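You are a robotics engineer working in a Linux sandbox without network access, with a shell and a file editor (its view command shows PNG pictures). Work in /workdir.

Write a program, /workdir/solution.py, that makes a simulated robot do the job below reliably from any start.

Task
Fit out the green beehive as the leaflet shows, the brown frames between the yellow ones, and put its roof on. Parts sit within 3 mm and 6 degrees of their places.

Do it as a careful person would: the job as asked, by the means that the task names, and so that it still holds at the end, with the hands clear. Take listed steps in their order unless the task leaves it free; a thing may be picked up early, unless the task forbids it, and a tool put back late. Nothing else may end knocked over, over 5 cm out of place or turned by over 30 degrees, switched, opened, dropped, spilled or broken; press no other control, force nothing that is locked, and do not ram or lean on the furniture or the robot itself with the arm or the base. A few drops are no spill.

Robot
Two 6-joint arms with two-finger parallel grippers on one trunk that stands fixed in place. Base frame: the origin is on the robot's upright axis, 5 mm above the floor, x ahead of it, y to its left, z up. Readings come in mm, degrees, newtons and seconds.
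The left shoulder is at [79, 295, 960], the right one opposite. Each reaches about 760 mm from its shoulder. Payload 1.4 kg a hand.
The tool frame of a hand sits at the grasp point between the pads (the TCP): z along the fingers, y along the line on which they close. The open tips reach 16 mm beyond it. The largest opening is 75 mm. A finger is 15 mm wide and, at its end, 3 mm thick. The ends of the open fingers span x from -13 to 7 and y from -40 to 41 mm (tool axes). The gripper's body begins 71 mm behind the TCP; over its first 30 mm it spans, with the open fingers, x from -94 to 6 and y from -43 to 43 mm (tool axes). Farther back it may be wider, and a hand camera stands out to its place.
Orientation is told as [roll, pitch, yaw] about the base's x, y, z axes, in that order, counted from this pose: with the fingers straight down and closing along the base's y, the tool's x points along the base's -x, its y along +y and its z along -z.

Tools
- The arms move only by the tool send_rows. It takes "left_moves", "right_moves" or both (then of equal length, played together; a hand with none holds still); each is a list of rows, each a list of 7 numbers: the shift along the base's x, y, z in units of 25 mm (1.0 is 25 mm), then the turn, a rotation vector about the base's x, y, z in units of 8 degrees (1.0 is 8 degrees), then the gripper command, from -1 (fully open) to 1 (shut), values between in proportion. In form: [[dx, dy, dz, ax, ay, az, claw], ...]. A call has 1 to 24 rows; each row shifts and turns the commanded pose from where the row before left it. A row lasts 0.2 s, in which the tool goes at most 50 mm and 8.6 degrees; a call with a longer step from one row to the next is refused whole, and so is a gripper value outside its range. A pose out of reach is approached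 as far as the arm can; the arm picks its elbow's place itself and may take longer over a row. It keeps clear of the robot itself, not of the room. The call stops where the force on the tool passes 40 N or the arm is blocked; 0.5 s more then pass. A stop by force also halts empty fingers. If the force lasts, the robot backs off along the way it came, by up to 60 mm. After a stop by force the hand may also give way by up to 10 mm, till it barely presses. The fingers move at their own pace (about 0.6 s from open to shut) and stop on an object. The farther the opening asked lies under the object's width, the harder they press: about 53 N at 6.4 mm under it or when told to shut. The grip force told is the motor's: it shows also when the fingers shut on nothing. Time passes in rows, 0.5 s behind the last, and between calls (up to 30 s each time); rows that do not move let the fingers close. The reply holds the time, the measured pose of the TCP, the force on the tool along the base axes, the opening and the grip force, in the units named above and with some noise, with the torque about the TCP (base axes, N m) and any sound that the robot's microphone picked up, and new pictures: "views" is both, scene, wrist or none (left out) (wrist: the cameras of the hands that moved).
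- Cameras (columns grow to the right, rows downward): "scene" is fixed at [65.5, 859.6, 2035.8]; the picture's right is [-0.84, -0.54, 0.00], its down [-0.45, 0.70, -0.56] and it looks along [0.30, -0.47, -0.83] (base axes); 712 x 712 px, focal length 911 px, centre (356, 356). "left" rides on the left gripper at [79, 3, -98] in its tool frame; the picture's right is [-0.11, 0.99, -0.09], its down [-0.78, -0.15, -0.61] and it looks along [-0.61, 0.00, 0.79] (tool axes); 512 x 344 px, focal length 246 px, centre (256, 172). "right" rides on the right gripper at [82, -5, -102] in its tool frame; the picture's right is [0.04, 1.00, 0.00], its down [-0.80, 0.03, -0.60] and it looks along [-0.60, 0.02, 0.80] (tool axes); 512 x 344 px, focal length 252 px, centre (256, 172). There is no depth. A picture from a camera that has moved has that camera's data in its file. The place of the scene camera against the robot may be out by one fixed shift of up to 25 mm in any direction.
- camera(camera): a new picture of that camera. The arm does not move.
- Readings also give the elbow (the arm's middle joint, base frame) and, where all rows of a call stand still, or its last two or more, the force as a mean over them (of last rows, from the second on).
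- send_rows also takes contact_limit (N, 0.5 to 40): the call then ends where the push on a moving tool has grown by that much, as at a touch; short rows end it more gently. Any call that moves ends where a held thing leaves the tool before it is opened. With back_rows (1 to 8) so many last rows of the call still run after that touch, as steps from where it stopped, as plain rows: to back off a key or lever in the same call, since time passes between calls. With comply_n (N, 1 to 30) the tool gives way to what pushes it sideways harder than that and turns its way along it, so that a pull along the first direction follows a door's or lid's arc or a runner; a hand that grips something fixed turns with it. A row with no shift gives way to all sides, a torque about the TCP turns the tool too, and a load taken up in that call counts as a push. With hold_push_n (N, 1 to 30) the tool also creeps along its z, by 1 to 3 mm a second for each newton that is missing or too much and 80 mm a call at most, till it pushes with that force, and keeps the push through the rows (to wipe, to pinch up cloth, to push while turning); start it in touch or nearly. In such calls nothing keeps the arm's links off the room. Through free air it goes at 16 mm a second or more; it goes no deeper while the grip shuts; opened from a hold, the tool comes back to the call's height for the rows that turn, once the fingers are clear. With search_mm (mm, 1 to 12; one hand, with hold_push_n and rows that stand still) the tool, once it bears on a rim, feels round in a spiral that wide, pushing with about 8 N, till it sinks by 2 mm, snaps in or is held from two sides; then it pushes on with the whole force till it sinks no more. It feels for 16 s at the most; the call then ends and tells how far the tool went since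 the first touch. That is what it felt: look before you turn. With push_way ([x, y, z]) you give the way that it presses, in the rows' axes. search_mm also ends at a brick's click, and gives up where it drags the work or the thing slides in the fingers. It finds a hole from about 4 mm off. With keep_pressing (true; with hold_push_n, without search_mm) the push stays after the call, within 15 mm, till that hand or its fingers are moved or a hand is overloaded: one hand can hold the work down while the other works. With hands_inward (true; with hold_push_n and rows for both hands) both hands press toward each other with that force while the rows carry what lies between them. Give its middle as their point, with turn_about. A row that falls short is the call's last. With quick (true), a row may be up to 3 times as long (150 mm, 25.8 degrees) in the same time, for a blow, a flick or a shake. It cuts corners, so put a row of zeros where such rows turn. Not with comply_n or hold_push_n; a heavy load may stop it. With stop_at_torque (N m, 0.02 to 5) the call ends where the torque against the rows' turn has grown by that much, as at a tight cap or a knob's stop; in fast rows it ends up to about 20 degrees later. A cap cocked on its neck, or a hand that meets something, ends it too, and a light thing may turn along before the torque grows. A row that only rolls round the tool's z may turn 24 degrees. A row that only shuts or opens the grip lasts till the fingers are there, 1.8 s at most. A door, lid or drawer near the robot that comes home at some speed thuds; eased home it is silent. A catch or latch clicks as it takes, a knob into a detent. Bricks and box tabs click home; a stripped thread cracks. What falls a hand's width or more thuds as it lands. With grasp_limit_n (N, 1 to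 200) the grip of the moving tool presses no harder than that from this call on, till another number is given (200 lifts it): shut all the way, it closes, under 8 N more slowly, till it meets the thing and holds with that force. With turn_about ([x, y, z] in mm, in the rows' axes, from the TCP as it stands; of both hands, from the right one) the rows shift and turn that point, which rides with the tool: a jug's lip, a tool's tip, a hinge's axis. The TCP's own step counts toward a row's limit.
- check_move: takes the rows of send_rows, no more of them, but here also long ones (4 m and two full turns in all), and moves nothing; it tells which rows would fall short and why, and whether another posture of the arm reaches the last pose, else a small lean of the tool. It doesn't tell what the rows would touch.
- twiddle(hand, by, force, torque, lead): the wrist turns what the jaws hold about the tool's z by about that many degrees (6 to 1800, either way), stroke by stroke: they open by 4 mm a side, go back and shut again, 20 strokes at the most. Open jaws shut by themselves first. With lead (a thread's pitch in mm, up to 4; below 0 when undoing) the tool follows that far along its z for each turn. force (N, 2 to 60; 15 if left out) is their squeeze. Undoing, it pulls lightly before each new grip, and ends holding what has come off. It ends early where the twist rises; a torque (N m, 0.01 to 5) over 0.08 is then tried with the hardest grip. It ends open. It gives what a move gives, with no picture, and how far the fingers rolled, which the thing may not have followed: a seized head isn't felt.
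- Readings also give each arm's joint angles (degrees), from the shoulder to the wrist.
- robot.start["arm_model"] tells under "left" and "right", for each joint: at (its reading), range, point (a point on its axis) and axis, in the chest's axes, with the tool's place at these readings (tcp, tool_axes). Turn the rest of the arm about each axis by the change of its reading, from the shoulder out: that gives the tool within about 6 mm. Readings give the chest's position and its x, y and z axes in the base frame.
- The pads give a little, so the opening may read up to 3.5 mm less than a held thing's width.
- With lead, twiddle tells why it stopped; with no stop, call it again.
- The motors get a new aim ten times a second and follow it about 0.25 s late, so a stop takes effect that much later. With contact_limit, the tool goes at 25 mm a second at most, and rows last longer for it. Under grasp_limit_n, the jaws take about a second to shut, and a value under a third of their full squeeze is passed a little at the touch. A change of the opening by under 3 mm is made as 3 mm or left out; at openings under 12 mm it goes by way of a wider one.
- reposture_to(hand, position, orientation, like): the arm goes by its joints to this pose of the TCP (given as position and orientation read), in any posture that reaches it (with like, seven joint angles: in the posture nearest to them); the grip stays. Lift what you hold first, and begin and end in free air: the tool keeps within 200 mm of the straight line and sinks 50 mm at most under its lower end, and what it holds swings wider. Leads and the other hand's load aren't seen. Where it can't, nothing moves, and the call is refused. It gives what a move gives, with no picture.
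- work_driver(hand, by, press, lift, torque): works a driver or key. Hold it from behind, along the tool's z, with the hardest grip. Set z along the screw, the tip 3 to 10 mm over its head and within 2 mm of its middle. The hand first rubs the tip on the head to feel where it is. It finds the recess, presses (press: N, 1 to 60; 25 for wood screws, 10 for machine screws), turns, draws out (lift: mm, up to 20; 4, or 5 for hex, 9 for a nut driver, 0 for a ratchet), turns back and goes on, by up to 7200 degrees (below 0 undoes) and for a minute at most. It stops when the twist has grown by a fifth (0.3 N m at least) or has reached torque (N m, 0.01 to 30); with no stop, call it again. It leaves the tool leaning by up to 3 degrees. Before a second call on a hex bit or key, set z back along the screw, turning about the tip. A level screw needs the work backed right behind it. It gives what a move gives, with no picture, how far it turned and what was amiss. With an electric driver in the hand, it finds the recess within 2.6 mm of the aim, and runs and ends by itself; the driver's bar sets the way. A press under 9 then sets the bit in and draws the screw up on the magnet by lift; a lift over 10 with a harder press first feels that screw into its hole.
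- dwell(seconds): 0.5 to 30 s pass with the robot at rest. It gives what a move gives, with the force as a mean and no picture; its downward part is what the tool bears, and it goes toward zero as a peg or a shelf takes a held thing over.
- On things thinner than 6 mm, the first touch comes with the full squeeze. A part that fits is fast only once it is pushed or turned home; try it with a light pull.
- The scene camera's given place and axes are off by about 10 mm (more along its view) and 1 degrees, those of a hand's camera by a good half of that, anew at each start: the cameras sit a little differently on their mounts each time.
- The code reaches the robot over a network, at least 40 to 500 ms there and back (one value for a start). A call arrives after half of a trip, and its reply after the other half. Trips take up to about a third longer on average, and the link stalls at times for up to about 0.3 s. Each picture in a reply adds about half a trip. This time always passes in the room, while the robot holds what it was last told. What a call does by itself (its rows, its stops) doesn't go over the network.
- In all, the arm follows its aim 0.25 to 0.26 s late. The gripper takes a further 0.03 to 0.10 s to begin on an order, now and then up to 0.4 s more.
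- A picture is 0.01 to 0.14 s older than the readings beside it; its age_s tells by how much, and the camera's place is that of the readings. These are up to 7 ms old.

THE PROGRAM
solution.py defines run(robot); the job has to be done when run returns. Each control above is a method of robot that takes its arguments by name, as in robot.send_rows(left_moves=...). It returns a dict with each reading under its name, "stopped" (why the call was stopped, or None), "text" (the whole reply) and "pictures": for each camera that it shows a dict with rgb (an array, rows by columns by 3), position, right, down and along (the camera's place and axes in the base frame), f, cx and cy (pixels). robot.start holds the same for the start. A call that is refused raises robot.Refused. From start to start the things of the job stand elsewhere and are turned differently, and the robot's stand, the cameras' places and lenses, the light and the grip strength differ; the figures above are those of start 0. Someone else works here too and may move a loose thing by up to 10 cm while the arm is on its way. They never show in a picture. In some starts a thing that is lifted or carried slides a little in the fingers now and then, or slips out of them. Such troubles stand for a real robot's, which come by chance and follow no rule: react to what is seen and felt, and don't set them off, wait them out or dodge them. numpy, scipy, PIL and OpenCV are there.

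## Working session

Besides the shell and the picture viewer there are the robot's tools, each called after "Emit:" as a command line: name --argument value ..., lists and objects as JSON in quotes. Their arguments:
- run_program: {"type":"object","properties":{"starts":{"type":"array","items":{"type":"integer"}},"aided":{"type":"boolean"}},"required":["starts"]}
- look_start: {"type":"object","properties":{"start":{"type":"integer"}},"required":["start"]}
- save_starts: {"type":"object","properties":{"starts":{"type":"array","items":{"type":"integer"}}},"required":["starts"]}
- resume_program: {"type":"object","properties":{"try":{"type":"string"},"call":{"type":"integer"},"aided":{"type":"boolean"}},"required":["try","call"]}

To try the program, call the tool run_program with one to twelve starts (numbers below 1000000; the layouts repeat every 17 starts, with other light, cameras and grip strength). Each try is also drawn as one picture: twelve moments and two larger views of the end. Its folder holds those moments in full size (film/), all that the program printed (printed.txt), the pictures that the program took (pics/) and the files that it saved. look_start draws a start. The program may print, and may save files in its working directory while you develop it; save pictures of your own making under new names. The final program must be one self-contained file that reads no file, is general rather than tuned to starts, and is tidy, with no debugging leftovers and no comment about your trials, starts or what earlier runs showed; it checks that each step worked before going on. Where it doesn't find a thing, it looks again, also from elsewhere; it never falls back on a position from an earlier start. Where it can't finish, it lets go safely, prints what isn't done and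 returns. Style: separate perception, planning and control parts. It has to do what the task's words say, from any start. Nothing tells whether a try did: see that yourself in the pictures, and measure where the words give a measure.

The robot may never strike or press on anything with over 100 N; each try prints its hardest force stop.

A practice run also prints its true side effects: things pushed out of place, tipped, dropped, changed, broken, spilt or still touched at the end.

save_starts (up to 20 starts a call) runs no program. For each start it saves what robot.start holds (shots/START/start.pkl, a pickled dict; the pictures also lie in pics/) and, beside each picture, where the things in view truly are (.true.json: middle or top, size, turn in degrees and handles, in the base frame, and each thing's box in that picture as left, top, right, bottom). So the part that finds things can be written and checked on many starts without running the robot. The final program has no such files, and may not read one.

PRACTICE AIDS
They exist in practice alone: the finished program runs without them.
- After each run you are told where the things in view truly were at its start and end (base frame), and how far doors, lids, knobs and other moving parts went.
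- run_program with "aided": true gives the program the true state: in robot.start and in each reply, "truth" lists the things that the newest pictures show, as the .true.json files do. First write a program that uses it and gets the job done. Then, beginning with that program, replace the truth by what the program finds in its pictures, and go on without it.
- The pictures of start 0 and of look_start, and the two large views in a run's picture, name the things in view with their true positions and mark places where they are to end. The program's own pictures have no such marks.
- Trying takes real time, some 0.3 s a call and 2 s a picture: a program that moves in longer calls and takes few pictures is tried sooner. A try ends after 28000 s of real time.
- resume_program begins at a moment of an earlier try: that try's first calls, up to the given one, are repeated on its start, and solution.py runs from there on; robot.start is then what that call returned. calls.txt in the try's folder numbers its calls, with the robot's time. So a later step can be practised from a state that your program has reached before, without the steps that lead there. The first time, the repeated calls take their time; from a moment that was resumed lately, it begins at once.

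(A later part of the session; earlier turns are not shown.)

```bash
cd /workdir && cat tmp/tw.sh dev/tworld.py tmp/pf.py tmp/p1.py; cat dev/ed.py
```

```text
(python dev/tworld.py "range($1,$1+9)" > tmp/o1 2>&1 &  python dev/tworld.py "range($1+9,$1+17)" > tmp/o2 2>&1; wait; echo "   landing     entr        vent        feeder      float       excl        brood       brood       honey       honey       crown       bung        plug        roof"; cat tmp/o1 tmp/o2)
import os; os.environ["OPENBLAS_NUM_THREADS"]="1"; os.environ["OMP_NUM_THREADS"]="1"
import sys,json,glob,pickle,time; sys.path.insert(0,'/workdir/dev')
from sol import *
np.set_printoptions(precision=2, suppress=True, linewidth=170)
NAMES={'hive box':'hive','hive roof':'roof','syrup feeder':'feeder','cork float':'float','queen excluder':'excluder','frame rest':'rack','slide holder':'holder'}
def truth_of(s):
    truth=[]
    for f in glob.glob(f'/workdir/shots/{s}/pics/*.true.json'):
        for t in json.load(open(f))['things']:
            if not any(u['centre']==t['centre'] for u in truth): truth.append(t)
    return truth
def true_world(s):
    r=pickle.load(open(f'/workdir/shots/{s}/start.pkl','rb')); truth=truth_of(s); W=World()
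    T={t['name']:t for t in truth}; table=T['hive box']['foot_top_z'][0]; sc=T['hive box']['size'][0]/246
    W.belief.mean[W.base.slot][2]=740-table; W.belief.mean[W['hive'].scale_slot]=sc
    for h,a in W.arms.items():
        a.take_posture(Posture(read_joints(r,h),75)); a.camera_mount=inverse(placed(SHOULDERS[h])@read_tool(r,h))@read_camera(r['pictures'][h])
    for t in truth:
        n=NAMES.get(t['name'],t['name'])
        if n not in SHAPES or 'slide' in n: continue
        b=W['any frame'] if 'frame' in n else W[n]; b.name=n
        b.put(placed(np.array(t['centre'])-table*Z)@turned(2,t['yaw']*DEG)@placed(-b.shape.middle*sc),np.zeros(6))
        if n not in('excluder','brood frame','honey frame'): b.anchor[2,3]=0
    if not W['rack'].known: W['rack'].put(W['excluder'].pose@placed(-W['excluder'].pose[2,3]*Z),np.zeros(6))
    for b in W.known():
        if 'frame' in b.name or b.name=='excluder': b.put(b.pose,np.zeros(6),W['rack'])
    if not W['holder'].known and 'entrance slide' in T and 'vent slide' in T:
        a,b=np.array(T['entrance slide']['centre']),np.array(T['vent slide']['centre']); d=a-b
        W['holder'].put(placed((a+b)/2*[1,1,0])@turned(2,np.arctan2(d[1],d[0]))@placed((0,5.5,0)),np.zeros(6))
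    if W['holder'].known:
        for n,x in(('entrance slide',30),('vent slide',-30)):
            P=placed(np.array(T[n]['centre'])-table*Z)@turned(2,T[n]['yaw']*DEG)@placed(-W[n].shape.middle*sc) if n in T else W['holder'].pose@placed((x,4.5,6))
            W[n].put(P,np.zeros(6),W['holder'])
    return W
if __name__=='__main__':
  tilt=lambda g: f"{g.arm.hand[0]}{np.degrees(np.arctan2(-g.tool[2,0],-g.tool[2,2])):.0f}"
  LK=[]
  for s in eval(sys.argv[1]):
    W=true_world(s); W.note_table(); P=Planner(W); done=[]; out=[]; t0=time.time()
    for seat in SEATS:
        c=[t for t in W.named(seat.part) if t not in done and t.known]; o=''
        if not c: out.append('?'); continue
        for k in range(4):
            m=P.next_move(c,seat)
            if m is None: o+='XXX'; break
            c=[m.part]; o+=tilt(m.grip)
            if m.seat:
                o+=f'/{m.cost:.0f}'; a=m.grip.arm; ex=placed(seat.exit(W))@m.pose; a.take_posture(Posture(a.joints_for(ex@m.grip.tool),m.grip.width)); m.part.put(ex,np.zeros(6),a)
                q=P.lookout(m); b=W.other(a); sp=(m.pose@m.grip.tool)[:3,3]
                if q is None: o+='-'
                else: e=(b.frames(q)[6]@b.camera_mount)[:3,3]-sp; LK.append((length(e),np.degrees(np.arccos(unit(e)@unit((m.pose@m.grip.tool@a.camera_mount)[:3,3]-sp))),np.degrees(np.arcsin(unit(e)[2]))))
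                break
            if m.taker:
                o+='H'; a=m.taker.arm; a.take_posture(Posture(a.joints_for(m.pose@m.taker.tool),m.taker.width-1)); m.part.put(m.pose,np.zeros(6),a)
            else: o+='T'; m.part.put(m.pose,np.zeros(6))
        out.append(o); part=c[0]
        part.put(seat.pose(W),np.zeros(6),W[seat.host]); done.append(part)
    print(str(s).rjust(2),' '.join(o.ljust(11) for o in out),round(time.time()-t0),flush=True)
  print('lookouts dist, angle, elev',np.percentile(LK,[5,50,95],axis=0).T.round().tolist())
import sys; sys.path.insert(0,'/workdir/dev')
from tworld import *
tilt=lambda g: f"{g.arm.hand[0]}{np.degrees(np.arctan2(-g.tool[2,0],-g.tool[2,2])):.0f}w{g.width:.0f}"
def setup(s,k):
    W=true_world(s); W.note_table(); P=Planner(W); done=[]
    for seat in SEATS[:k]:
        c=sorted([t for t in W.named(seat.part) if t not in done],key=lambda t:length(t.middle-W.arms['right'].foot.pose[:3,3]))[0]; c.put(seat.pose(W),np.zeros(6),W[seat.host]); done.append(c)
    seat=SEATS[k]; part=[t for t in W.named(seat.part) if t not in done][0]
    return W,P,seat,part
if __name__=='__main__':
  for a in sys.argv[1:]:
    s,k=map(int,a.split(':')); W,P,seat,part=setup(s,k)
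    grips=[g for arm in W.arms.values() for g in all_grips(arm,part)]
    def summary():
        g=sorted(P._givers(part),key=cost_of); m=sorted(P._into_seat(grips,part,seat),key=cost_of)
        return len(g),g and (tilt(g[0]),round(float(g[0].cost),1)),len(m),m and (tilt(m[0].grip),round(float(m[0].cost),1))
    base=summary(); print(a,part.name,part.middle.round(),[round(length((part.middle-x.foot.pose[:3,3])[:2])) for x in W.arms.values()],*base)
    for t in W.known():
        if t.parent is None and t is not part and t.name in HANDLING:
            an=t.anchor; t.anchor=None; r=summary(); t.anchor=an
            if r!=base: print('    without',t.name,*r)
import sys; sys.path.insert(0,'/workdir/tmp')
from pf import *
for s in (6,23,16,33,0,13):
    W,P,seat,part=setup(s,9); out=[]
    part=max([t for t in W.things if 'frame' in t.name],key=lambda t:0)  if 0 else part
    W0=true_world(s); far=max([t for t in W0.things if 'frame' in t.name],key=lambda t:length(t.middle-W0.arms['right'].foot.pose[:3,3])); part.put(far.pose,np.zeros(6),W['rack'])
    for g in P._grips(part):
      for turn in HANDLING[part.name].turns:
        tool=part.pose@turn@g.tool; q=g.arm.joints_for(np.array([tool,placed(P.lift(part))@tool]))
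        if joint_room(q).min()>3*DEG:
            R=Room(W,g.arm,g.width+3,poses={part:None}); m,r=g.arm.balls(q[0],g.width+3); gp=R.from_things(m,r+4*(r>13)); k=gp.argmin()
            out.append((round(float(R.clearance(q).min()),1),tilt(g),round(carry(g.tool,PAD_MIDDLE[None])[0,1]),float(r[k].round()),round(m[k,2])))
    print(s,sorted(set(out))[::-1][:3])
W,P,seat,part=setup(5,10); poses,cr=P.free_places(part); print(len(poses),np.unique(poses[:,:2,3],axis=0).tolist(),W.table.round().tolist())
print(sorted({tilt(m.grip) for m in P._into_seat(P._grips(part),part,seat)}))
import glob
def rep(f,*pairs):
    p=glob.glob(f'/workdir/src/{f}_*.py')[0] if len(f)==1 else f
    s=open(p).read()
    for a,b in zip(pairs[::2],pairs[1::2]):
        assert s.count(a)==1,(s.count(a),a)
        s=s.replace(a,b)
    open(p,'w').write(s)
def span(f,a,b,new):
    p=glob.glob(f'/workdir/src/{f}_*.py')[0] if len(f)==1 else f
    s=open(p).read(); assert s.count(a)==1,(s.count(a),a)
    i=s.index(a); j=s.index(b,i) if b else len(s)
    open(p,'w').write(s[:i]+new+s[j:])
```

```bash
cd /workdir && ls dev tmp | tr '\n' ' '; cat src/g_control.py; cat dev/tr.py
```

```text
dev: ba.py ba2.py base0.py c3.py collect1.py collect2.py cols.py dim.json e1.py e2.py e3.py ed.py exp.py explore.py fing.py kinid.py lint.py log.py models0.py mont.py rp.py sol.py st.py sv.py tr.py tworld.py vis0.py  tmp: a.png b.png b1.png b2.png ba2_012_start0.pkl ba2_012_start1.pkl ba2_012_start10.pkl ba2_012_start2.pkl ba2_012_start4.pkl ba2_012_start7.pkl ba2_012_start8.pkl ba2_012_start9.pkl ba_004_start12.pkl ba_004_start8.pkl ba_005_start13.pkl ba_005_start2.pkl ba_005_start7.pkl bias.py c1.py c2.py c3.py c7.pkl col.pkl cols.pkl crop.py diag.py e1a.py e2a.py e3a.py e3b.py er.py fr.pkl fr.py fr2.py fr3.py fr4.py fr5.py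 fr6.py fr7.py fr8.py g1.py g2.py gb.py gv.pkl h1.py h2.py h3.py ho.py jc.py k2.py k3.py k4.py k5.pkl k5.py k6.py k7.py k8.py kin.pkl lay.png m0.png m1.png m1.py m2.png m2.py nb.py nd.py ns.py o1 o1.txt o2 o2.txt ov.py p0.py p1.py pf.py rep.py s1.py s2.py s3.py sv1.txt sv2.txt t1.py t2.py tb.py tb2.py tl.py top.py tw.sh v1.py v2.py v3.py v4.py v5.py v6.py w17.pkl w18.pkl w19.pkl w20.pkl w21.pkl w22.pkl w23.pkl w24.pkl w25.pkl wt.py 

# ======================================================================================================
# Control
# ======================================================================================================

ROW_UNITS = np.array([25.0] * 3 + [8 * DEG] * 3)
MOST_ROWS = 24


class Setback(Exception):
    """Something did not go as planned, so the step has to be looked at anew."""


class Servo:
    """Learns where the soft, rubbing joints of an arm come to rest against their command."""

    STIFFNESS = np.array([80, 80, 80, 10, 10, 10])  # N m for a radian
    FRICTION = np.array([0.38, 0.25, 0.21, 0.095, 0.087, 0.07])  # N m
    LOAD_FRICTION = np.array([0.1, 0.1, 0.1, 0, 0, 0])
    JERK = np.array([0.07, 0.1, 0.08, 0.18, 0.15, 0.14]) * DEG
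    AIMING_ERROR = 0.85

    def __init__(self):
        self.belief = Belief()
        self.friction = self.belief.add(np.full(6, 0.15), 1)
        self.sag = self.belief.add(np.full(6, 0.1 * DEG), (0, 0.13 * DEG, 0, 0, 0, 0))
        self.weight = self.belief.add([0])
        self.load_middle = np.zeros(3)

    def bear(self, weight, middle=(0, 0, 0)):
        self.belief.fade(self.weight, 0, (0.4 * weight) ** 2)
        self.belief.mean[self.weight], self.load_middle = weight, np.asarray(middle, float)

    @classmethod
    def scatter(cls, joints):
        """In columns: the chance errors with which a move ends, as turns of the joints."""
        return np.c_[np.diag(cls.JERK), cls.AIMING_ERROR * np.linalg.inv(joint_twists(link_frames(joints)).T)[:, :3]]

    def _slopes(self, joints, ways):
        frames = link_frames(joints)
        friction = self.FRICTION + self.LOAD_FRICTION * np.abs(gravity_torques(frames))
        levers = joint_twists(frames) @ np.r_[-Z, np.cross(Z, carry(frames[6], self.load_middle[None])[0])] / 1e3
        return np.c_[-np.diag(ways * friction / self.STIFFNESS), np.eye(6), levers / self.STIFFNESS]

    def aim(self, joints, ways):
        """The command that brings the joints, turning in these ways, to these angles."""
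        return joints - self._slopes(joints, ways) @ self.belief.mean

    def learn(self, before, joints, aim, ways):
        """Takes in where a move through free air has ended."""
        belief = self.belief
        belief.fade(self.sag, 1, np.eye(6) * min(length(joints - before), 1) * (0.04 * DEG) ** 2)
        went = (joints - before) * ways > 0.8 * DEG
        slopes, scatter = self._slopes(joints, ways)[went], 1.3 * self.scatter(joints)[went]
        belief.observe(slopes, (joints - aim)[went] - slopes @ belief.mean, scatter @ scatter.T, gate=16)


def squares(matrices):
    return (matrices ** 2).sum((1, 2))


def eased(shares):
    return shares ** 2 * (3 - 2 * shares)


def paced(corners):
    """One set of joint angles for each row along a way, slow near its corners."""
    rows = []
    for first, last in zip(corners, corners[1:]):
        tools = link_frames(np.linspace(first, last, 9))[:, 6]
        steps = twist_of(inverse(tools[:-1]) @ tools[1:])
        count = 8 * max(length(steps[:, :3]).max() / 28, length(steps[:, 3:]).max() / (5 * DEG))
        shares = np.linspace(0, 1, 3 + int(max(count, np.abs(last - first).max() / (6 * DEG))))[1:, None]
        rows += list(first + (last - first) * eased(shares))
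    return np.array(rows)


class Hand:
    """Moves one arm and its gripper, and keeps the world's postures up to date."""

    ALLOWED_TURN = 1.2 * DEG

    def __init__(self, robot, world, arm):
        self.robot, self.world, self.arm, self.name = robot, world, arm, arm.hand
        self.servo = Servo()
        self.command, self.claw = read_tool(robot.start, self.name), -1.0
        arm.take_posture(Posture(read_joints(robot.start, self.name), FULL_GAP))
        arm.trust_reading()
        arm.camera_mount = inverse(placed(SHOULDERS[self.name]) @ self.command) \
            @ read_camera(robot.start['pictures'][self.name])

    @property
    def joints(self):
        return self.arm.posture.joints

    @property
    def gap(self):
        return self.arm.posture.gap

    def _read(self, reply):
        for name, arm in self.world.arms.items():
            joints = read_joints(reply, name)
            play = np.clip(arm.posture.play - (joints[0] - arm.posture.joints[0]) / arm.PLAY, -1, 1)
            arm.take_posture(Posture(joints, reply[name + '_finger_gap'], play))

    def _rows(self, aims):
        poses = [self.command]
        for pose in link_frames(np.clip(aims, JOINT_LOW - 4 * DEG * (np.arange(6) == 2), JOINT_HIGH))[:, 6]:
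            step = twist_of(inverse(poses[-1]) @ pose) / ROW_UNITS
            poses += list(between(poses[-1], pose, 2 + int(max(length(step[:3]) / 1.9, length(step[3:]))))[1:])
        poses = np.array(poses)
        turns = Rotation.from_matrix(poses[1:, :3, :3] @ poses[:-1, :3, :3].swapaxes(1, 2)).as_rotvec()
        steps = np.c_[np.diff(poses[:, :3, 3], axis=0), turns] / ROW_UNITS
        return np.c_[steps, np.full(len(steps), self.claw)], poses[1:]

    def _send(self, aims):
        rows, poses = self._rows(np.vstack([aims, aims[-1]]))
        for some in np.array_split(np.arange(len(rows)), -(-len(rows) // MOST_ROWS)):
            reply = self.robot.send_rows(**{self.name + '_moves': rows[some].tolist()})
            self.command = moved(twist_of(poses[some[-1]]))
            self._read(reply)
            if reply['stopped'] or any('out of reach' in key for key in reply):
                self._start_afresh(reply)
                raise Setback(f"the {self.name} arm was stopped: {reply['stopped'] or 'out of reach'}")

    def _start_afresh(self, reply):
        """After a stop the robot's commanded pose is unknown, so it is set to where the tool is."""
        self.command = read_tool(reply, self.name)
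        with suppress(self.robot.Refused):
            self._read(self.robot.reposture_to(hand=self.name, position=reply[self.name + '_position'],
                                               orientation=reply[self.name + '_orientation']))

    def follow(self, path, urge=0.0):
        """Goes through rows of joint angles. Each joint is led ahead by what its friction and free play take."""
        if not np.isfinite(path).all():
            raise Setback(f'the {self.name} arm does not reach')
        aims, ways, marks = [], np.zeros(6), self.joints
        for joints in path:
            going = np.abs(joints - marks) > 0.7 * Servo.JERK
            ways, marks = np.where(going, np.sign(joints - marks), ways), np.where(going, joints, marks)
            aims.append(self.servo.aim(joints, ways) + ways * urge)
            aims[-1][0] += abs(ways[0]) * (ways[0] + self.arm.posture.play) * self.arm.PLAY
        self._send(np.array(aims))
        return aims[-1], ways

    def swing(self, corners):
        """Goes through free air by way of some postures."""
        before = self.joints
        aim, ways = self.follow(paced([before, *corners]))
        self.servo.learn(before, self.joints, aim, ways)

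    def glide(self, tool, sway=None):
        """Goes straight to a tool pose. Swaying to and fro by a twist keeps a held part from wedging."""
        before, step = self.joints, twist_of(inverse(self.arm.pose) @ tool)
        if sway is None:
            count = 4 + int(max(length(step[:3]) / 9, length(step[3:]) / (3 * DEG)))
            twists = step * eased(np.linspace(0, 1, count)[1:, None])
        else:
            shares = np.linspace(0, 1, MOST_ROWS)[1:, None]
            twists = step * shares + sway * np.sin(8 * np.pi * shares)
        aim, ways = self.follow(self.arm.joints_for(self.arm.pose @ moved(twists)))
        if sway is None:
            self.servo.learn(before, self.joints, aim, ways)

    def settle(self, tool, points, gauge, nudges=5):
        """Nudges the tool till the points that ride on it are near enough to where `tool` has them.

        The rows of `gauge` turn a miss into shares of what is allowed. Joints move in jerks, so each
        nudge moves as few as will do.
        """
        choices, urge = grid(*[(0, 1)] * 6)[:, None], np.zeros(6)
        for _ in range(nudges):
            before, pose = self.joints, self.arm.pose
            spots, axes = carry(pose, points), joint_twists(self.arm.frames(before))[:, 3:]
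            misses = np.r_[((carry(tool, points) - spots) @ gauge.T).ravel(),
                           twist_of(tool @ inverse(pose))[3:] / self.ALLOWED_TURN][:, None]
            slopes = np.c_[(self.arm.velocities(spots) @ gauge.T).reshape(6, -1), axes / self.ALLOWED_TURN].T * choices
            normal = slopes.swapaxes(1, 2) @ slopes
            turns = np.linalg.solve(normal + 1e-4 * np.trace(normal[-1]) * np.eye(6), slopes.swapaxes(1, 2) @ misses)
            left = squares(slopes @ turns - misses) + 0.3 * squares(slopes @ Servo.scatter(before))
            if np.abs(misses).max() < 1 or left.min() > 0.85 * left[0]:
                return
            turn = turns[left.argmin(), :, 0]
            self.follow((before + np.sign(turn) * np.maximum(np.abs(turn), 0.8 * Servo.JERK))[None], urge)
            trace('nudge', self, before, turn, urge, np.abs(misses).max())
            stuck = np.abs(self.joints - before) < 0.3 * np.abs(turn)
            urge = np.where(stuck, urge + 0.6 * Servo.JERK, 0)

    def relax(self):
        """Stops pressing on whatever the hand touches."""
        self.follow(self.joints[None])

    def set_gap(self, gap):
        self.claw = float(np.clip(1 - 2 * gap / FULL_GAP, -1, 1))
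        self.follow(np.tile(self.joints, (4, 1)))


def sway_of(part, axis):
    """The twist of the tool that turns a held part a little about one of its own axes."""
    return adjoint(part.local_pose) @ np.r_[0, 0, 0, axis * min(2.5 * DEG, 2 / part.shape.radius)]


class Insertion:
    """Brings a held part straight into its seat. Before each gate it lines the part up without touching.

    Offsets are told from the seat, along the two axes across the way in and along the way out.
    """

    STROKE, STEP = 6.0, 32.0

    def __init__(self, hand, part, seat, watch):
        self.hand, self.part, self.seat, self.watch = hand, part, seat, watch
        self.own_axes = np.array([X, np.cross(seat.way_out, X), seat.way_out])
        self.random = np.random.default_rng()

    @property
    def goal(self):
        return self.seat.pose_for(self.part, self.hand.world)

    @property
    def axes(self):
        return self.own_axes @ self.seat.pose(self.hand.world)[:3, :3].T

    def offsets(self, points):
        return (carry(self.part.pose, points) - carry(self.goal, points)) @ self.axes.T

    def tool(self, left, aside=(0, 0)):
        return placed(np.r_[aside, left] @ self.axes) @ self.goal @ inverse(self.part.local_pose)

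    def section(self, gate):
        """The corners, on the part, of the section that enters the gate."""
        heights = self.part.corners @ self.own_axes[2]
        return self.part.corners[heights < heights.mean()] + gate.depth * self.part.scale * self.own_axes[2]

    def run(self):
        for gate in self.seat.gates:
            self._enter(gate)
        for beyond in (1.5, 3, 5):
            if self.seat.guided or beyond > 2:
                self.hand.glide(self.tool(-beyond), sway_of(self.part, self.own_axes[1]))
            else:
                self._advance(-beyond)
            self.watch()
            trace('home', self, self.part.corners)
            left = self.offsets(self.part.corners)[:, 2]
            if left.mean() + left.min() < 3:
                return
        raise Setback(f'the {self.part.name} does not go home')

    def withdraw(self):
        way_out = self.seat.exit(self.hand.world)
        done = self.offsets(self.part.corners)[:, 2].min()
        self.hand.glide(placed(unit(way_out) * max(length(way_out) - done, 0)) @ self.hand.arm.pose,
                        sway_of(self.part, self.own_axes[1]) if self.seat.guided else None)

    def _advance(self, left, aside=(0, 0)):
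        start = self.offsets(self.part.corners)[:, 2].mean()
        for stop in np.linspace(start, left, 2 + int(max(start - left, 0) / self.STEP))[1:]:
            self.hand.glide(self.tool(stop, aside))
            if length(self.offsets(self.part.corners).mean(0) - (*aside, max(stop, 0))) > 9:
                trace('caught', self, self.part.corners)
                raise Setback(f'the {self.part.name} catches on something')

    def _enter(self, gate):
        """Each stroke that fails makes it less likely that the gate is where the stroke went."""
        distance, section = gate.distance * self.part.scale, self.section(gate)
        hover = 4 + 0.012 * length(np.ptp(section, axis=0))
        places = self.random.standard_t(2, (300, 2)).clip(-6, 6) * 0.5 * min(gate.play)
        places, odds = np.vstack([(0, 0), places, -places]) + (0, gate.porch), np.ones(601)

        def fitting(aims):
            return np.exp(-(((places - aims) / gate.play) ** 4).sum(-1))

        for _ in range(9):
            aim = places[(fitting(places[:, None]) @ odds - length(places - places[0])).argmax()]
            self._advance(distance + hover, aim)
            self.watch()
            trace(f'hover {distance:.1f} aim {aim.round(1)}', self, section)
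            stroke, aim = self._line_up(section, np.r_[aim, distance], hover, gate.play)
            trace(f'lined {aim.round(1)}', self, section)
            self._thrust(stroke, section, distance - 3)
            self.watch()
            offsets = self.offsets(section)
            trace('stroke', self, section)
            astray = np.abs(offsets[:, :2].mean(0) - places[0]) > np.add(gate.play, 2.5)
            if offsets[:, 2].max() < distance - 1.8 and not astray.any():
                if gate.porch:
                    self.hand.glide(self.tool(offsets[:, 2].mean() - 1, (0, -2)))
                    trace('lowered', self, section)
                return
            odds *= 1 - 0.75 * fitting(aim)
        raise Setback(f'the {self.part.name} does not go in')

    def _thrust(self, stroke, section, enough):
        """Turns the joints by the stroke, and once more with some urge if friction has left them short."""
        goal = self.hand.joints + stroke
        for urge in (0, 3 * Servo.JERK):
            rest = (goal - self.hand.joints) * (stroke != 0)
            self.hand.follow(self.hand.joints + np.linspace(0, rest, 4)[1:], urge)
            if self.offsets(section)[:, 2].max() < enough:
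                return

    def _line_up(self, section, entry, hover, play):
        """Returns the turn of the joints that takes the section through the gate, and where it will enter."""
        turn, drift = self._plain_stroke(carry(self.part.pose, section))
        across = np.c_[np.eye(2), drift]
        gauge = np.vstack([across / (0.4 * np.c_[play].T + 0.1), Z / 2.5]) @ self.axes
        self.hand.settle(self.tool(entry[2] + hover, entry[:2] - hover * drift),
                         carry(self.part.local_pose, section), gauge, 9)
        offset = self.offsets(section).mean(0) - entry * Z
        return turn * (offset[2] + self.STROKE), across @ offset

    def _plain_stroke(self, spots):
        """The turn of as few joints as will move the spots a mm inward, and how far they drift meanwhile."""
        choices = grid(*[(0, 1)] * 6)[1:, None]
        slopes = (self.hand.arm.velocities(spots) @ self.axes.T).reshape(6, -1).T * choices
        wanted = np.tile(-Z, len(spots))[:, None]
        turns = np.linalg.solve(slopes.swapaxes(1, 2) @ slopes + 1e3 * np.eye(6), slopes.swapaxes(1, 2) @ wanted)
        stray = slopes * np.tile([1, 1, 0], len(spots))[:, None] @ Servo.scatter(self.hand.joints)
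        best = (12 * squares(slopes @ turns - wanted) + squares(stray) + 0.5 * len(spots) * squares(choices)).argmin()
        motion = (slopes[best] @ turns[best]).reshape(-1, 3).mean(0)
        return turns[best, :, 0] / -motion[2], motion[:2] / -motion[2]

_U = np.array([1, 1, 1, DEG, DEG, DEG])
_OUT = open('trace.txt', 'w', buffering=1)
def _p(*a): print(*a, file=_OUT)
def _f(v): return '[' + ' '.join(f'{x:.1f}' for x in np.ravel(v)) + ']'
def _miss(part, goal):
    m = placed(part.shape.middle * part.scale); return _f(twist_of(inverse(goal @ m) @ part.pose @ m) / _U)
def _now(): return round(next(c[2]['time'] for c in ROBOT.calls[::-1] if isinstance(c[2], dict) and 'time' in c[2]))
_W0 = _time.time()
def trace(what, *a):
    n = len(ROBOT.calls) - 1; tilt = lambda g: f"{g.arm.hand[0]}{np.degrees(np.arctan2(-g.tool[2,0],-g.tool[2,2])):.0f} w{g.width:.0f} {_f(carry(g.tool, PAD_MIDDLE[None]))}"
    if what == 'nudge': EVENTS.append((n, what, a[0].name, a[1], a[2], a[3], a[0].joints - a[1], a[4]))
    elif a and isinstance(a[0], Insertion):
        o = a[0].offsets(a[1]); t = twist_of(inverse(a[0].seat.pose(a[0].hand.world)) @ a[0].part.pose @ inverse(a[0].goal) @ a[0].seat.pose(a[0].hand.world))[3:] / DEG
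        EVENTS.append((n, what, SEATS.index(a[0].seat), o, t))
        _p(n, '   ', what, _f(o.mean(0)), _f(t), f'max {o[:, 2].max():.1f}', '' if 'lined' in what else LAST[0])
    elif what == 'move': m = a[0]; _p(n, 'MOVE', m and (m.part.name, tilt(m.grip), round(float(m.cost), 1), 'seat' if m.seat else tilt(m.taker) if m.taker else 'table'), 'cpu', round(_time.process_time()), 'sim', _now(), 'wall', round(_time.time() - _W0))
    elif what in ('before grasp', 'lifted'): _p(n, '  ', what, _f(twist_of(inverse(a[1].arm.pose) @ a[0].pose @ a[1].tool) / _U), 'gap', a[1].arm.posture.gap, LAST[0])
    elif what == 'seated': _p(n, '  SEATED', a[0].name, _miss(a[0], a[1].pose_for(a[0], a[2])), LAST[0])
    else: _p(n, what, *a)
    if what in ('move', 'SETBACK'): _dump()
LAST = ['']
_follow = Eyes._follow
def _logged_follow(self, picture, things, needed):
    before = pickle.dumps(state_of(self.world)); s = _follow(self, picture, things, needed)
    NOTES.append((len(ROBOT.calls) - 1, getattr(picture.carrier, 'hand', 'scene'), _zlib.compress(before, 1), self.world.belief.mean.copy()))
    LAST[0] = ' '.join(f'{t.name[:5]}:{u.share:.2f}/{u.expected:.0f}' for t, u in s.items() if t in needed or u.under(.5))
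    return s
Eyes._follow = _logged_follow
def state_of(W):
    ref = lambda p: None if p is None else p.hand if isinstance(p, ArmModel) else W.things.index(p)
    return dict(mean=W.belief.mean, cov=W.belief.cov[np.triu_indices(len(W.belief.mean))], things=[(t.name, ref(t.parent), t.anchor, t.misses) for t in W.things], table=W.table, scene=W.scene_camera.anchor,
                arms={h: (a.posture.joints, a.posture.gap, a.posture.play, a.camera_mount) for h, a in W.arms.items()})
```

```bash
cd /workdir && cat src/a_geometry.py src/c_belief.py
```

```text
"""Fit out the model beehive as its leaflet shows, and put the roof on.

The file has five parts:
  models      the geometry of the robot and of the kit,
  perception  one Kalman filter over the arms' errors and all poses, fed by edges in the pictures,
  planning    grasps, hand-overs, viewpoints and paths that touch nothing,
  control     arm motion that allows for the friction in the joints,
  the job     the leaflet's steps, each checked before the next.

Lengths are in mm and angles in radians unless a name says otherwise. Poses are 4 x 4 matrices and
twists are (shift, rotation vector). The world frame has the base's axes, with z = 0 on the table top.
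"""
import itertools
from contextlib import contextmanager, suppress
from dataclasses import dataclass, replace
from types import SimpleNamespace

import cv2
import numpy as np
from scipy.linalg import block_diag
from scipy.spatial.transform import Rotation

# ======================================================================================================
# Models: poses
# ======================================================================================================

DEG = np.pi / 180
X, Y, Z = np.eye(3)
BOTH_WAYS = (-1, 1)


def placed(position=(0, 0, 0), rotation=np.eye(3)):
    position, rotation = np.asarray(position, float), np.asarray(rotation, float)
    pose = np.zeros(np.broadcast_shapes(position.shape[:-1], rotation.shape[:-2]) + (4, 4))
    pose[..., :3, :3], pose[..., :3, 3], pose[..., 3, 3] = rotation, position, 1
    return pose


def turned(axis, angle):
    """A turn about the x, y or z axis (0, 1 or 2)."""
    i, j = (axis + 1) % 3, (axis + 2) % 3
    pose = np.zeros(np.shape(angle) + (4, 4))
    pose[..., axis, axis] = pose[..., 3, 3] = 1
    pose[..., i, i] = pose[..., j, j] = np.cos(angle)
    pose[..., j, i] = np.sin(angle)
    pose[..., i, j] = -pose[..., j, i]
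    return pose


def moved(twist):
    twist = np.array(twist, float)
    return placed(twist[..., :3], Rotation.from_rotvec(twist[..., 3:]).as_matrix())


def twist_of(pose):
    return np.concatenate([pose[..., :3, 3], Rotation.from_matrix(pose[..., :3, :3]).as_rotvec()], -1)


def inverse(pose):
    back = pose[..., :3, :3].swapaxes(-1, -2)
    return placed(-(back @ pose[..., :3, 3:])[..., 0], back)


def carry(pose, points):
    return points @ pose[..., :3, :3].swapaxes(-1, -2) + pose[..., None, :3, 3]


def adjoint(pose):
    """Maps a twist in the frame `pose` to the same motion told in the outer frame."""
    (x, y, z), rotation = pose[:3, 3], pose[:3, :3]
    out = np.zeros((6, 6))
    out[:3, :3] = out[3:, 3:] = rotation
    out[:3, 3:] = np.array([[0, -z, y], [z, 0, -x], [-y, x, 0]]) @ rotation
    return out


def length(vectors):
    return np.linalg.norm(vectors, axis=-1)


def unit(vectors):
    return vectors / (length(vectors)[..., None] + 1e-12)


def grid(*axes):
    return np.array(list(itertools.product(*axes)), float)


def between(first, last, count):
    """Poses on the straight way from `first` to `last`, both included."""
    return first @ moved(np.outer(np.linspace(0, 1, count), twist_of(inverse(first) @ last)))


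# ======================================================================================================
# Models: the robot
# ======================================================================================================

SIDES = {'left': 1, 'right': -1}
SHOULDERS = {hand: np.array([60.0, 300 * side, 960]) for hand, side in SIDES.items()}
# For each joint: the offset from the joint before, the axis, and the sense of the turn.
LINKS = [((0, 0, 0), 2, 1), ((20, 0, 0), 1, 1), ((0, 0, 264), 1, 1),
         ((-60, 0, 245), 1, 1), ((0, 0, 74), 0, -1), ((0, 0, 0), 2, -1)]
FLANGE_TO_TOOL = placed((44, 0, 166.3))
JOINT_LOW = np.array([-145, -86, 22, -88, -88, -118]) * DEG
JOINT_HIGH = np.array([145, 116, 173, 88, 88, 118]) * DEG
# The link that bears a mass, the mass's place on it, and its kilograms.
MASSES = [(1, (0, 0, 132), 1.47), (2, (-54, 0, 122), 0.98), (3, (-55, 0, 62), 0.47),
          (4, (0, 0, 0), 0.40), (5, (0, 0, 75), 0.55)]
FULL_GAP = 75.0
PAD_MIDDLE = np.array([-1.5, 0, 9])
# Sections through a finger in the tool frame: z, x of its back and its front, and its thickness.
FINGER = np.array([[16.3, -5.7, 5.1, 2.3], [9, -12.8, 7.1, 2.3], [0, -20, 6.7, 4.2], [-10, -27.4, 6.7, 5.9],
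                   [-20, -36.5, 7.1, 9.1], [-30, -49, 7.2, 13.4], [-40, -63, 7.2, 17.6],
                   [-49, -93, 7.2, 21.2], [-62, -94, 7.2, 23]])


def link_frames(joints):
    """The frames of the six links and of the tool, from the foot of the arm."""
    frame, frames = np.eye(4), []
    for index, (offset, axis, sense) in enumerate(LINKS):
        step = turned(axis, sense * joints[..., index])
        step[..., :3, 3] = offset
        frame = frame @ step
        frames.append(frame)
    return np.stack(frames + [frame @ FLANGE_TO_TOOL], -3)


def joint_twists(frames):
    """One row for each joint: the twist that a turn of it gives, in the frame that `frames` are in."""
    axes = np.stack([sense * frames[..., i, :3, axis] for i, (_, axis, sense) in enumerate(LINKS)], -2)
    return np.concatenate([np.cross(frames[..., :6, :3, 3], axes), axes], -1)


def gravity_torques(frames):
    """The torque in N m that the arm's own weight puts on each joint."""
    twists = joint_twists(frames)
    torques = np.zeros(twists.shape[:-1])
    for link, place, mass in MASSES:
        point = carry(frames[..., link, :, :], np.array([place]))
        rise = twists[..., 2] + twists[..., 3] * point[..., 1] - twists[..., 4] * point[..., 0]
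        torques[..., :link + 1] -= 9.81e-3 * mass * rise[..., :link + 1]
    return torques


def solve_joints(tool):
    """The joint angles for tool poses told from the foot of the arm; NaN where they are too far."""
    wrist = (tool @ inverse(FLANGE_TO_TOOL))[..., :3, 3]
    swing = np.arctan2(wrist[..., 1], wrist[..., 0])
    in_plane = turned(2, -swing) @ tool
    pitch = np.arctan2(in_plane[..., 0, 2], in_plane[..., 2, 2]) % (2 * np.pi)
    out = length(wrist[..., :2]) - 20 - 74 * np.sin(pitch)
    up = wrist[..., 2] - 74 * np.cos(pitch)
    upper, fore = 264, np.hypot(60, 245)
    cosine = (out ** 2 + up ** 2 - upper ** 2 - fore ** 2) / (2 * upper * fore)
    bend = np.arccos(np.where(np.abs(cosine) > 1.05, np.nan, np.clip(cosine, -1, 1)))
    shoulder = np.arctan2(out, up) - np.arctan2(fore * np.sin(bend), upper + fore * cosine)
    elbow = bend + np.arctan2(60, 245)
    rest = turned(1, -pitch) @ in_plane
    return np.stack([swing, shoulder, elbow, pitch - shoulder - elbow,
                     np.arctan2(rest[..., 1, 2], rest[..., 2, 2]),
                     np.arctan2(rest[..., 0, 1], rest[..., 0, 0])], -1)


def joint_room(joints):
    """How far the joint nearest to a limit is from it; negative where there is no such posture."""
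    return np.nan_to_num(np.minimum(joints - JOINT_LOW, JOINT_HIGH - joints).min(-1), nan=-1.0)


def ball_row(first, last, radius, count):
    return np.c_[np.linspace(first, last, count), np.full(count, radius)]


def gripper_balls(gap, camera):
    """Balls (x, y, z, radius) in the tool frame that fill the gripper and its camera."""
    balls = []
    for z in (14.8, 10, 5, 0, -6, -13, -21, -30, -41, -58):
        back, front, thickness = (np.interp(-z, -FINGER[:, 0], FINGER[:, i]) for i in (1, 2, 3))
        radius = thickness / 2 + 0.3
        for side in BOTH_WAYS:
            y = side * (gap / 2 + radius)
            balls.append(ball_row((back + 0.7 * radius, y, z), (front - 0.8 * radius, y, z), radius, 4))
    balls += [ball_row((-85, y, -80), (-3, y, -80), 12, 5) for y in (-32, -11, 11, 32)]
    housing = camera + (6, 0, -10)
    balls += [ball_row((-44, 0, -105), (-44, 0, -170), 32, 3), [[-82, 0, -97, 16]],
              ball_row((0, 0, -124), housing, 8, 5), [[*housing, 20]]]
    return np.vstack(balls)


def gripper_blocks(gap):
    """Corner sets in the tool frame whose convex hulls cover the fingers and their carriage."""
    blocks = [grid((-94, 8), np.multiply(BOTH_WAYS, max(52, gap / 2 + 26)), (-60, -90))]
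    for side in BOTH_WAYS:
        sections = [grid((back, front), (side * gap / 2, side * (gap / 2 + thickness)), (z,))
                    for z, back, front, thickness in FINGER]
        blocks += [np.vstack(pair) for pair in zip(sections, sections[1:])]
    return blocks


LINK_BALLS = {1: ball_row((0, 0, 0), (0, 0, 264), 46, 7),
              2: ball_row((-60, 0, 40), (-60, 0, 245), 40, 6),
              3: np.array([[0, 0, 35, 36], [-45, 0, 45, 36], [-68, 0, 74, 40]])}
# The bench that bears the arms, in the base frame: lowest and highest corner.
TRUNK = np.array([[-200.0, -460, 805], [160, 460, 895]])


# ======================================================================================================
# Perception: what is believed about the arms, the cameras and the things
# ======================================================================================================

USUAL_TABLE_HEIGHT = 740.0


class Belief:
    """The mean and covariance of all unknowns. Each owner of some of them holds a slot."""

    def __init__(self):
        self.mean, self.cov = np.zeros(0), np.zeros((0, 0))

    def add(self, spread, mean=0.0):
        first = len(self.mean)
        self.mean = np.r_[self.mean, np.broadcast_to(mean, len(spread))]
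        self.cov = block_diag(self.cov, np.diag(np.square(spread)))
        return slice(first, len(self.mean))

    def fade(self, slot, kept, fresh):
        """Keeps the share `kept` of a slot's value and adds the covariance `fresh`."""
        self.mean[slot] *= kept
        self.cov[slot] *= kept
        self.cov[:, slot] *= kept
        self.cov[slot, slot] += fresh

    def observe(self, slopes, misses, noise, gate=np.inf):
        """Takes in measurements that miss what was expected, unless they miss it beyond belief."""
        doubt = slopes @ self.cov @ slopes.T + noise
        if misses @ np.linalg.solve(doubt, misses) < gate:
            gain = np.linalg.solve(doubt, slopes @ self.cov).T
            self.mean, self.cov = self.mean + gain @ misses, self.cov - gain @ doubt @ gain.T

    def columns(self, slot, block):
        out = np.zeros((len(block), len(self.mean)))
        out[:, slot] = block
        return out


class Frame:
    """An uncertain pose, fixed to its parent or, with none, to the table."""

    def __init__(self, belief):
        self.belief, self.slot = belief, belief.add(np.zeros(6))
        self.parent, self.anchor = None, None

    @property
    def known(self):
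        return self.anchor is not None and (self.parent is None or self.parent.known)

    @property
    def local_pose(self):
        return self.anchor @ moved(self.belief.mean[self.slot])

    @property
    def pose(self):
        return self.parent.pose @ self.local_pose if self.parent else self.local_pose

    def jacobian(self):
        """How the frame moves in the world, as a twist, with each unknown."""
        own = self.belief.columns(self.slot, adjoint(self.pose))
        return own + self.parent.jacobian() if self.parent else own

    def put(self, pose, spread, parent=None, about=None):
        self.parent, self.anchor = parent, inverse(parent.pose) @ pose if parent else pose
        self.belief.fade(self.slot, 0, 0)
        self.loosen(spread, about)

    def loosen(self, spread, about=None):
        """Adds doubt, in mm and degrees, along the axes of `about`; else along the world's axes."""
        about = placed(self.pose[:3, 3]) if about is None else about
        root = adjoint(inverse(self.pose) @ about) * np.multiply(spread, [1, 1, 1, DEG, DEG, DEG])
        self.belief.fade(self.slot, 1, root @ root.T)


class Thing(Frame):
    def __init__(self, belief, name, scale_slot):
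        super().__init__(belief)
        self.name, self.scale_slot = name, scale_slot
        self.misses = 0

    @property
    def shape(self):
        return SHAPES[self.name]

    @property
    def scale(self):
        return self.belief.mean[self.scale_slot][0]

    @property
    def skin(self):
        return self.shape.skin * self.scale

    @property
    def corners(self):
        return grid(*self.shape.bounds.T) * self.scale

    @property
    def middle_pose(self):
        return self.pose @ placed(self.shape.middle * self.scale)

    @property
    def middle(self):
        return self.middle_pose[:3, 3]

    @property
    def stack(self):
        """The thing with all that it rests on."""
        return [self] + (self.parent.stack if isinstance(self.parent, Thing) else [])

    def stir(self, amount):
        """Adds the doubt, of about so many mm, that comes of being held or touched."""
        if isinstance(self.parent, ArmModel):
            self.loosen(amount * np.array([1, 0.3, 1, 0.5, 1.5, 0.5]), self.parent.pose @ placed(PAD_MIDDLE))
        else:
            tips, turns = 0.5 * (self.parent is not None), 45 / self.shape.radius
            self.loosen(amount * np.array([1, 1, tips, tips * turns, tips * turns, turns]), placed(self.middle))


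def overlap(first, first_pose, second, second_pose):
    """How deep two things at these poses reach into each other; below 0, how far they are apart."""
    pairs = (first, first_pose), (second, second_pose)
    return -min(solid.shape.distance(carry(inverse(place) @ pose, thing.skin) / solid.scale).min()
                for (thing, pose), (solid, place) in (pairs, pairs[::-1]))


@dataclass
class Posture:
    joints: np.ndarray
    gap: float
    play: float = 0.0  # where in its free play the first joint lies, from -1 to 1


class ArmModel:
    """Where an arm truly is, given its readings. As a frame it stands for the tool."""

    WOBBLE = np.r_[[1.3] * 3, [0.2 * DEG] * 3]
    PLAY = 0.15 * DEG
    known = True

    def __init__(self, belief, hand, base):
        self.belief, self.hand = belief, hand
        self.foot = Frame(belief)
        self.foot.put(base.pose @ placed(SHOULDERS[hand]) @ turned(1, -0.7 * DEG), (15, 10, 6, 0.2, 0.5, 0.1), base)
        self.zeros = belief.add(np.array([0.6, 0.6, 0.5, 3, 2.2, 2.5]) * DEG)
        self.give = belief.add(np.array([0, 0.03, 0.03, 0.25, 0.3, 0]) * DEG,
                               np.array([0, 0.045, 0.025, 0.45, 0.6, 0]) * DEG)
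        self.play = belief.add([0.08 * DEG], self.PLAY)
        self.tool_error = belief.add([1.5] * 3 + [0.4 * DEG] * 3, (0.6, 0, -1, 0, 0, 0))
        self.wobble = belief.add(self.WOBBLE)
        self.posture = None
        self.camera_mount = None

    def trust_reading(self):
        """The errors of the foot and the joints mostly cancel at the fingertips, in an easy posture."""
        read = self.foot.parent.pose @ placed(SHOULDERS[self.hand]) @ link_frames(self.posture.joints)[6]
        slopes = (adjoint(placed(-read[:3, 3])) @ (self.jacobian() - self.foot.parent.jacobian()))[:3]
        self.belief.observe(slopes, (read - self.pose)[:3, 3], np.diag([3, 5, 3]) ** 2)

    def take_posture(self, posture):
        """The error that the model leaves is alike in postures that are near each other."""
        if self.posture is not None:
            way = length(posture.joints - self.posture.joints)
            kept = np.exp(-way ** 2 - 0.06 * min(1, way / (0.5 * DEG)))
            self.belief.fade(self.wobble, kept, np.diag((1 - kept ** 2) * self.WOBBLE ** 2))
        self.posture = posture

    def _bend(self, joints):
        mean, torques = self.belief.mean, gravity_torques(link_frames(joints))
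        bend = mean[self.zeros] + mean[self.give] * torques
        bend[..., 0] += mean[self.play][0] * self.posture.play
        bend[..., 3:5] += 0.1 * DEG * np.tanh(torques[..., 3:5] / 0.03)
        return bend

    def _tool_offset(self):
        return moved(self.belief.mean[self.tool_error] + self.belief.mean[self.wobble])

    def frames(self, joints):
        frames = self.foot.pose @ link_frames(joints + self._bend(joints))
        frames[..., 6, :, :] = frames[..., 6, :, :] @ self._tool_offset()
        return frames

    def joints_for(self, tool):
        """The readings at which the tool truly has these poses."""
        true = solve_joints(inverse(self.foot.pose) @ tool @ inverse(self._tool_offset()))
        return true - self._bend(true - self._bend(true))

    @property
    def pose(self):
        return self.frames(self.posture.joints)[6]

    def jacobian(self):
        frames = self.frames(self.posture.joints)
        twists, out = joint_twists(frames).T, self.foot.jacobian()
        out[:, self.zeros] = twists
        out[:, self.give] = twists * gravity_torques(frames)
        out[:, self.play] = twists[:, :1] * self.posture.play
        out[:, self.tool_error] = out[:, self.wobble] = adjoint(frames[6])
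        return out

    def velocities(self, spots):
        """For each joint: how points of the world that ride on the tool move as it turns."""
        twists = joint_twists(self.frames(self.posture.joints))[:, None]
        return twists[..., :3] + np.cross(twists[..., 3:], spots)

    def balls(self, joints, gap):
        """Middles and radii of balls that fill the arm; those of the links come first."""
        frames = self.frames(joints)
        groups = {**LINK_BALLS, 6: gripper_balls(gap, self.camera_mount[:3, 3])}
        middles = [carry(frames[..., link, :, :], balls[:, :3]) for link, balls in groups.items()]
        return np.concatenate(middles, -2), np.concatenate([balls[:, 3] for balls in groups.values()])


class World:
    """The robot and the things on the table."""

    def __init__(self):
        self.belief = belief = Belief()
        self.base = Frame(belief)
        self.base.put(placed(-USUAL_TABLE_HEIGHT * Z), (0, 0, 12, 0, 0, 0))
        self.arms = {hand: ArmModel(belief, hand, self.base) for hand in SIDES}
        self.scene_camera = Frame(belief)
        kit_scale, holder_scale = belief.add([0.05], 1), belief.add([0.05], 1)
        names = [name for name in SHAPES if 'frame' not in name] + ['any frame'] * 4
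        self.things = [Thing(belief, name, holder_scale if name == 'holder' else kit_scale) for name in names]
        self.table = np.array([[400.0, 0], [500, -200], [500, 200]])  # corners of what is known to be table

    def __getitem__(self, name):
        return self.named(name)[0]

    def named(self, name):
        return [thing for thing in self.things if thing.name == name]

    def known(self):
        return [thing for thing in self.things if thing.known]

    def family(self, parent):
        """A thing with all that rests in or on it."""
        return [parent] + [thing for child in self.known() if child.parent is parent
                           for thing in self.family(child)]

    def note_table(self):
        """Wherever things stand, there is table."""
        corners = [carry(thing.pose, thing.corners)[:, :2] for thing in self.known() if thing.parent is None]
        self.table = cv2.convexHull(np.vstack(corners + [self.table]).astype(np.float32))[:, 0]

    def overhang(self, points):
        """How far points lie beyond what is known to be table."""
        sides = unit(np.roll(self.table, -1, 0) - self.table) @ [[0, -1], [1, 0]]
        return (points[..., :2] @ sides.T - (self.table * sides).sum(1)).max(-1)

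    def held_by(self, arm):
        return next((thing for thing in self.known() if thing.parent is arm), None)

    def other(self, arm):
        return next(other for other in self.arms.values() if other is not arm)

    def save(self):
        return self.belief.mean.copy(), self.belief.cov.copy(), [(t.parent, t.anchor) for t in self.things]

    def restore(self, saved):
        self.belief.mean, self.belief.cov = saved[0].copy(), saved[1].copy()
        for thing, (parent, anchor) in zip(self.things, saved[2]):
            thing.parent, thing.anchor = parent, anchor

    @contextmanager
    def at(self, postures):
        """Thinks of the arms as in these postures for a while."""
        now = {hand: arm.posture for hand, arm in self.arms.items()}
        for hand, arm in self.arms.items():
            arm.take_posture(postures[hand])
        try:
            yield
        finally:
            for hand, arm in self.arms.items():
                arm.take_posture(now[hand])


def read_tool(reply, hand):
    """The tool pose as the motors tell it, from the foot of the arm."""
    rotation = Rotation.from_euler('xyz', reply[hand + '_orientation'], degrees=True).as_matrix()
    return placed(reply[hand + '_position'] - SHOULDERS[hand], rotation @ np.diag([-1, 1, -1]))


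def read_joints(reply, hand):
    """The joint angles, made finer than their rounded readings with the help of the tool's."""
    side, angles = SIDES[hand], reply[hand + '_joint angles']
    joints = DEG * np.array([-side * angles[0], angles[1], angles[3], angles[4],
                             side * (angles[5] - 90), side * angles[6]])
    frames = link_frames(joints)
    weights = np.array([10, 10, 10, 1e3, 1e3, 1e3])
    slopes = joint_twists(inverse(frames[6]) @ frames) * weights
    miss = twist_of(inverse(frames[6]) @ read_tool(reply, hand)) * weights
    return joints + np.linalg.solve(slopes @ slopes.T + 2e6 * np.eye(6), slopes @ miss)


def read_camera(shot):
    """The pose that a picture's data give its camera in the base frame."""
    axes = np.transpose([shot['right'], shot['down'], shot['along']])
    return placed(shot['position'], Rotation.from_matrix(axes).as_matrix())
```

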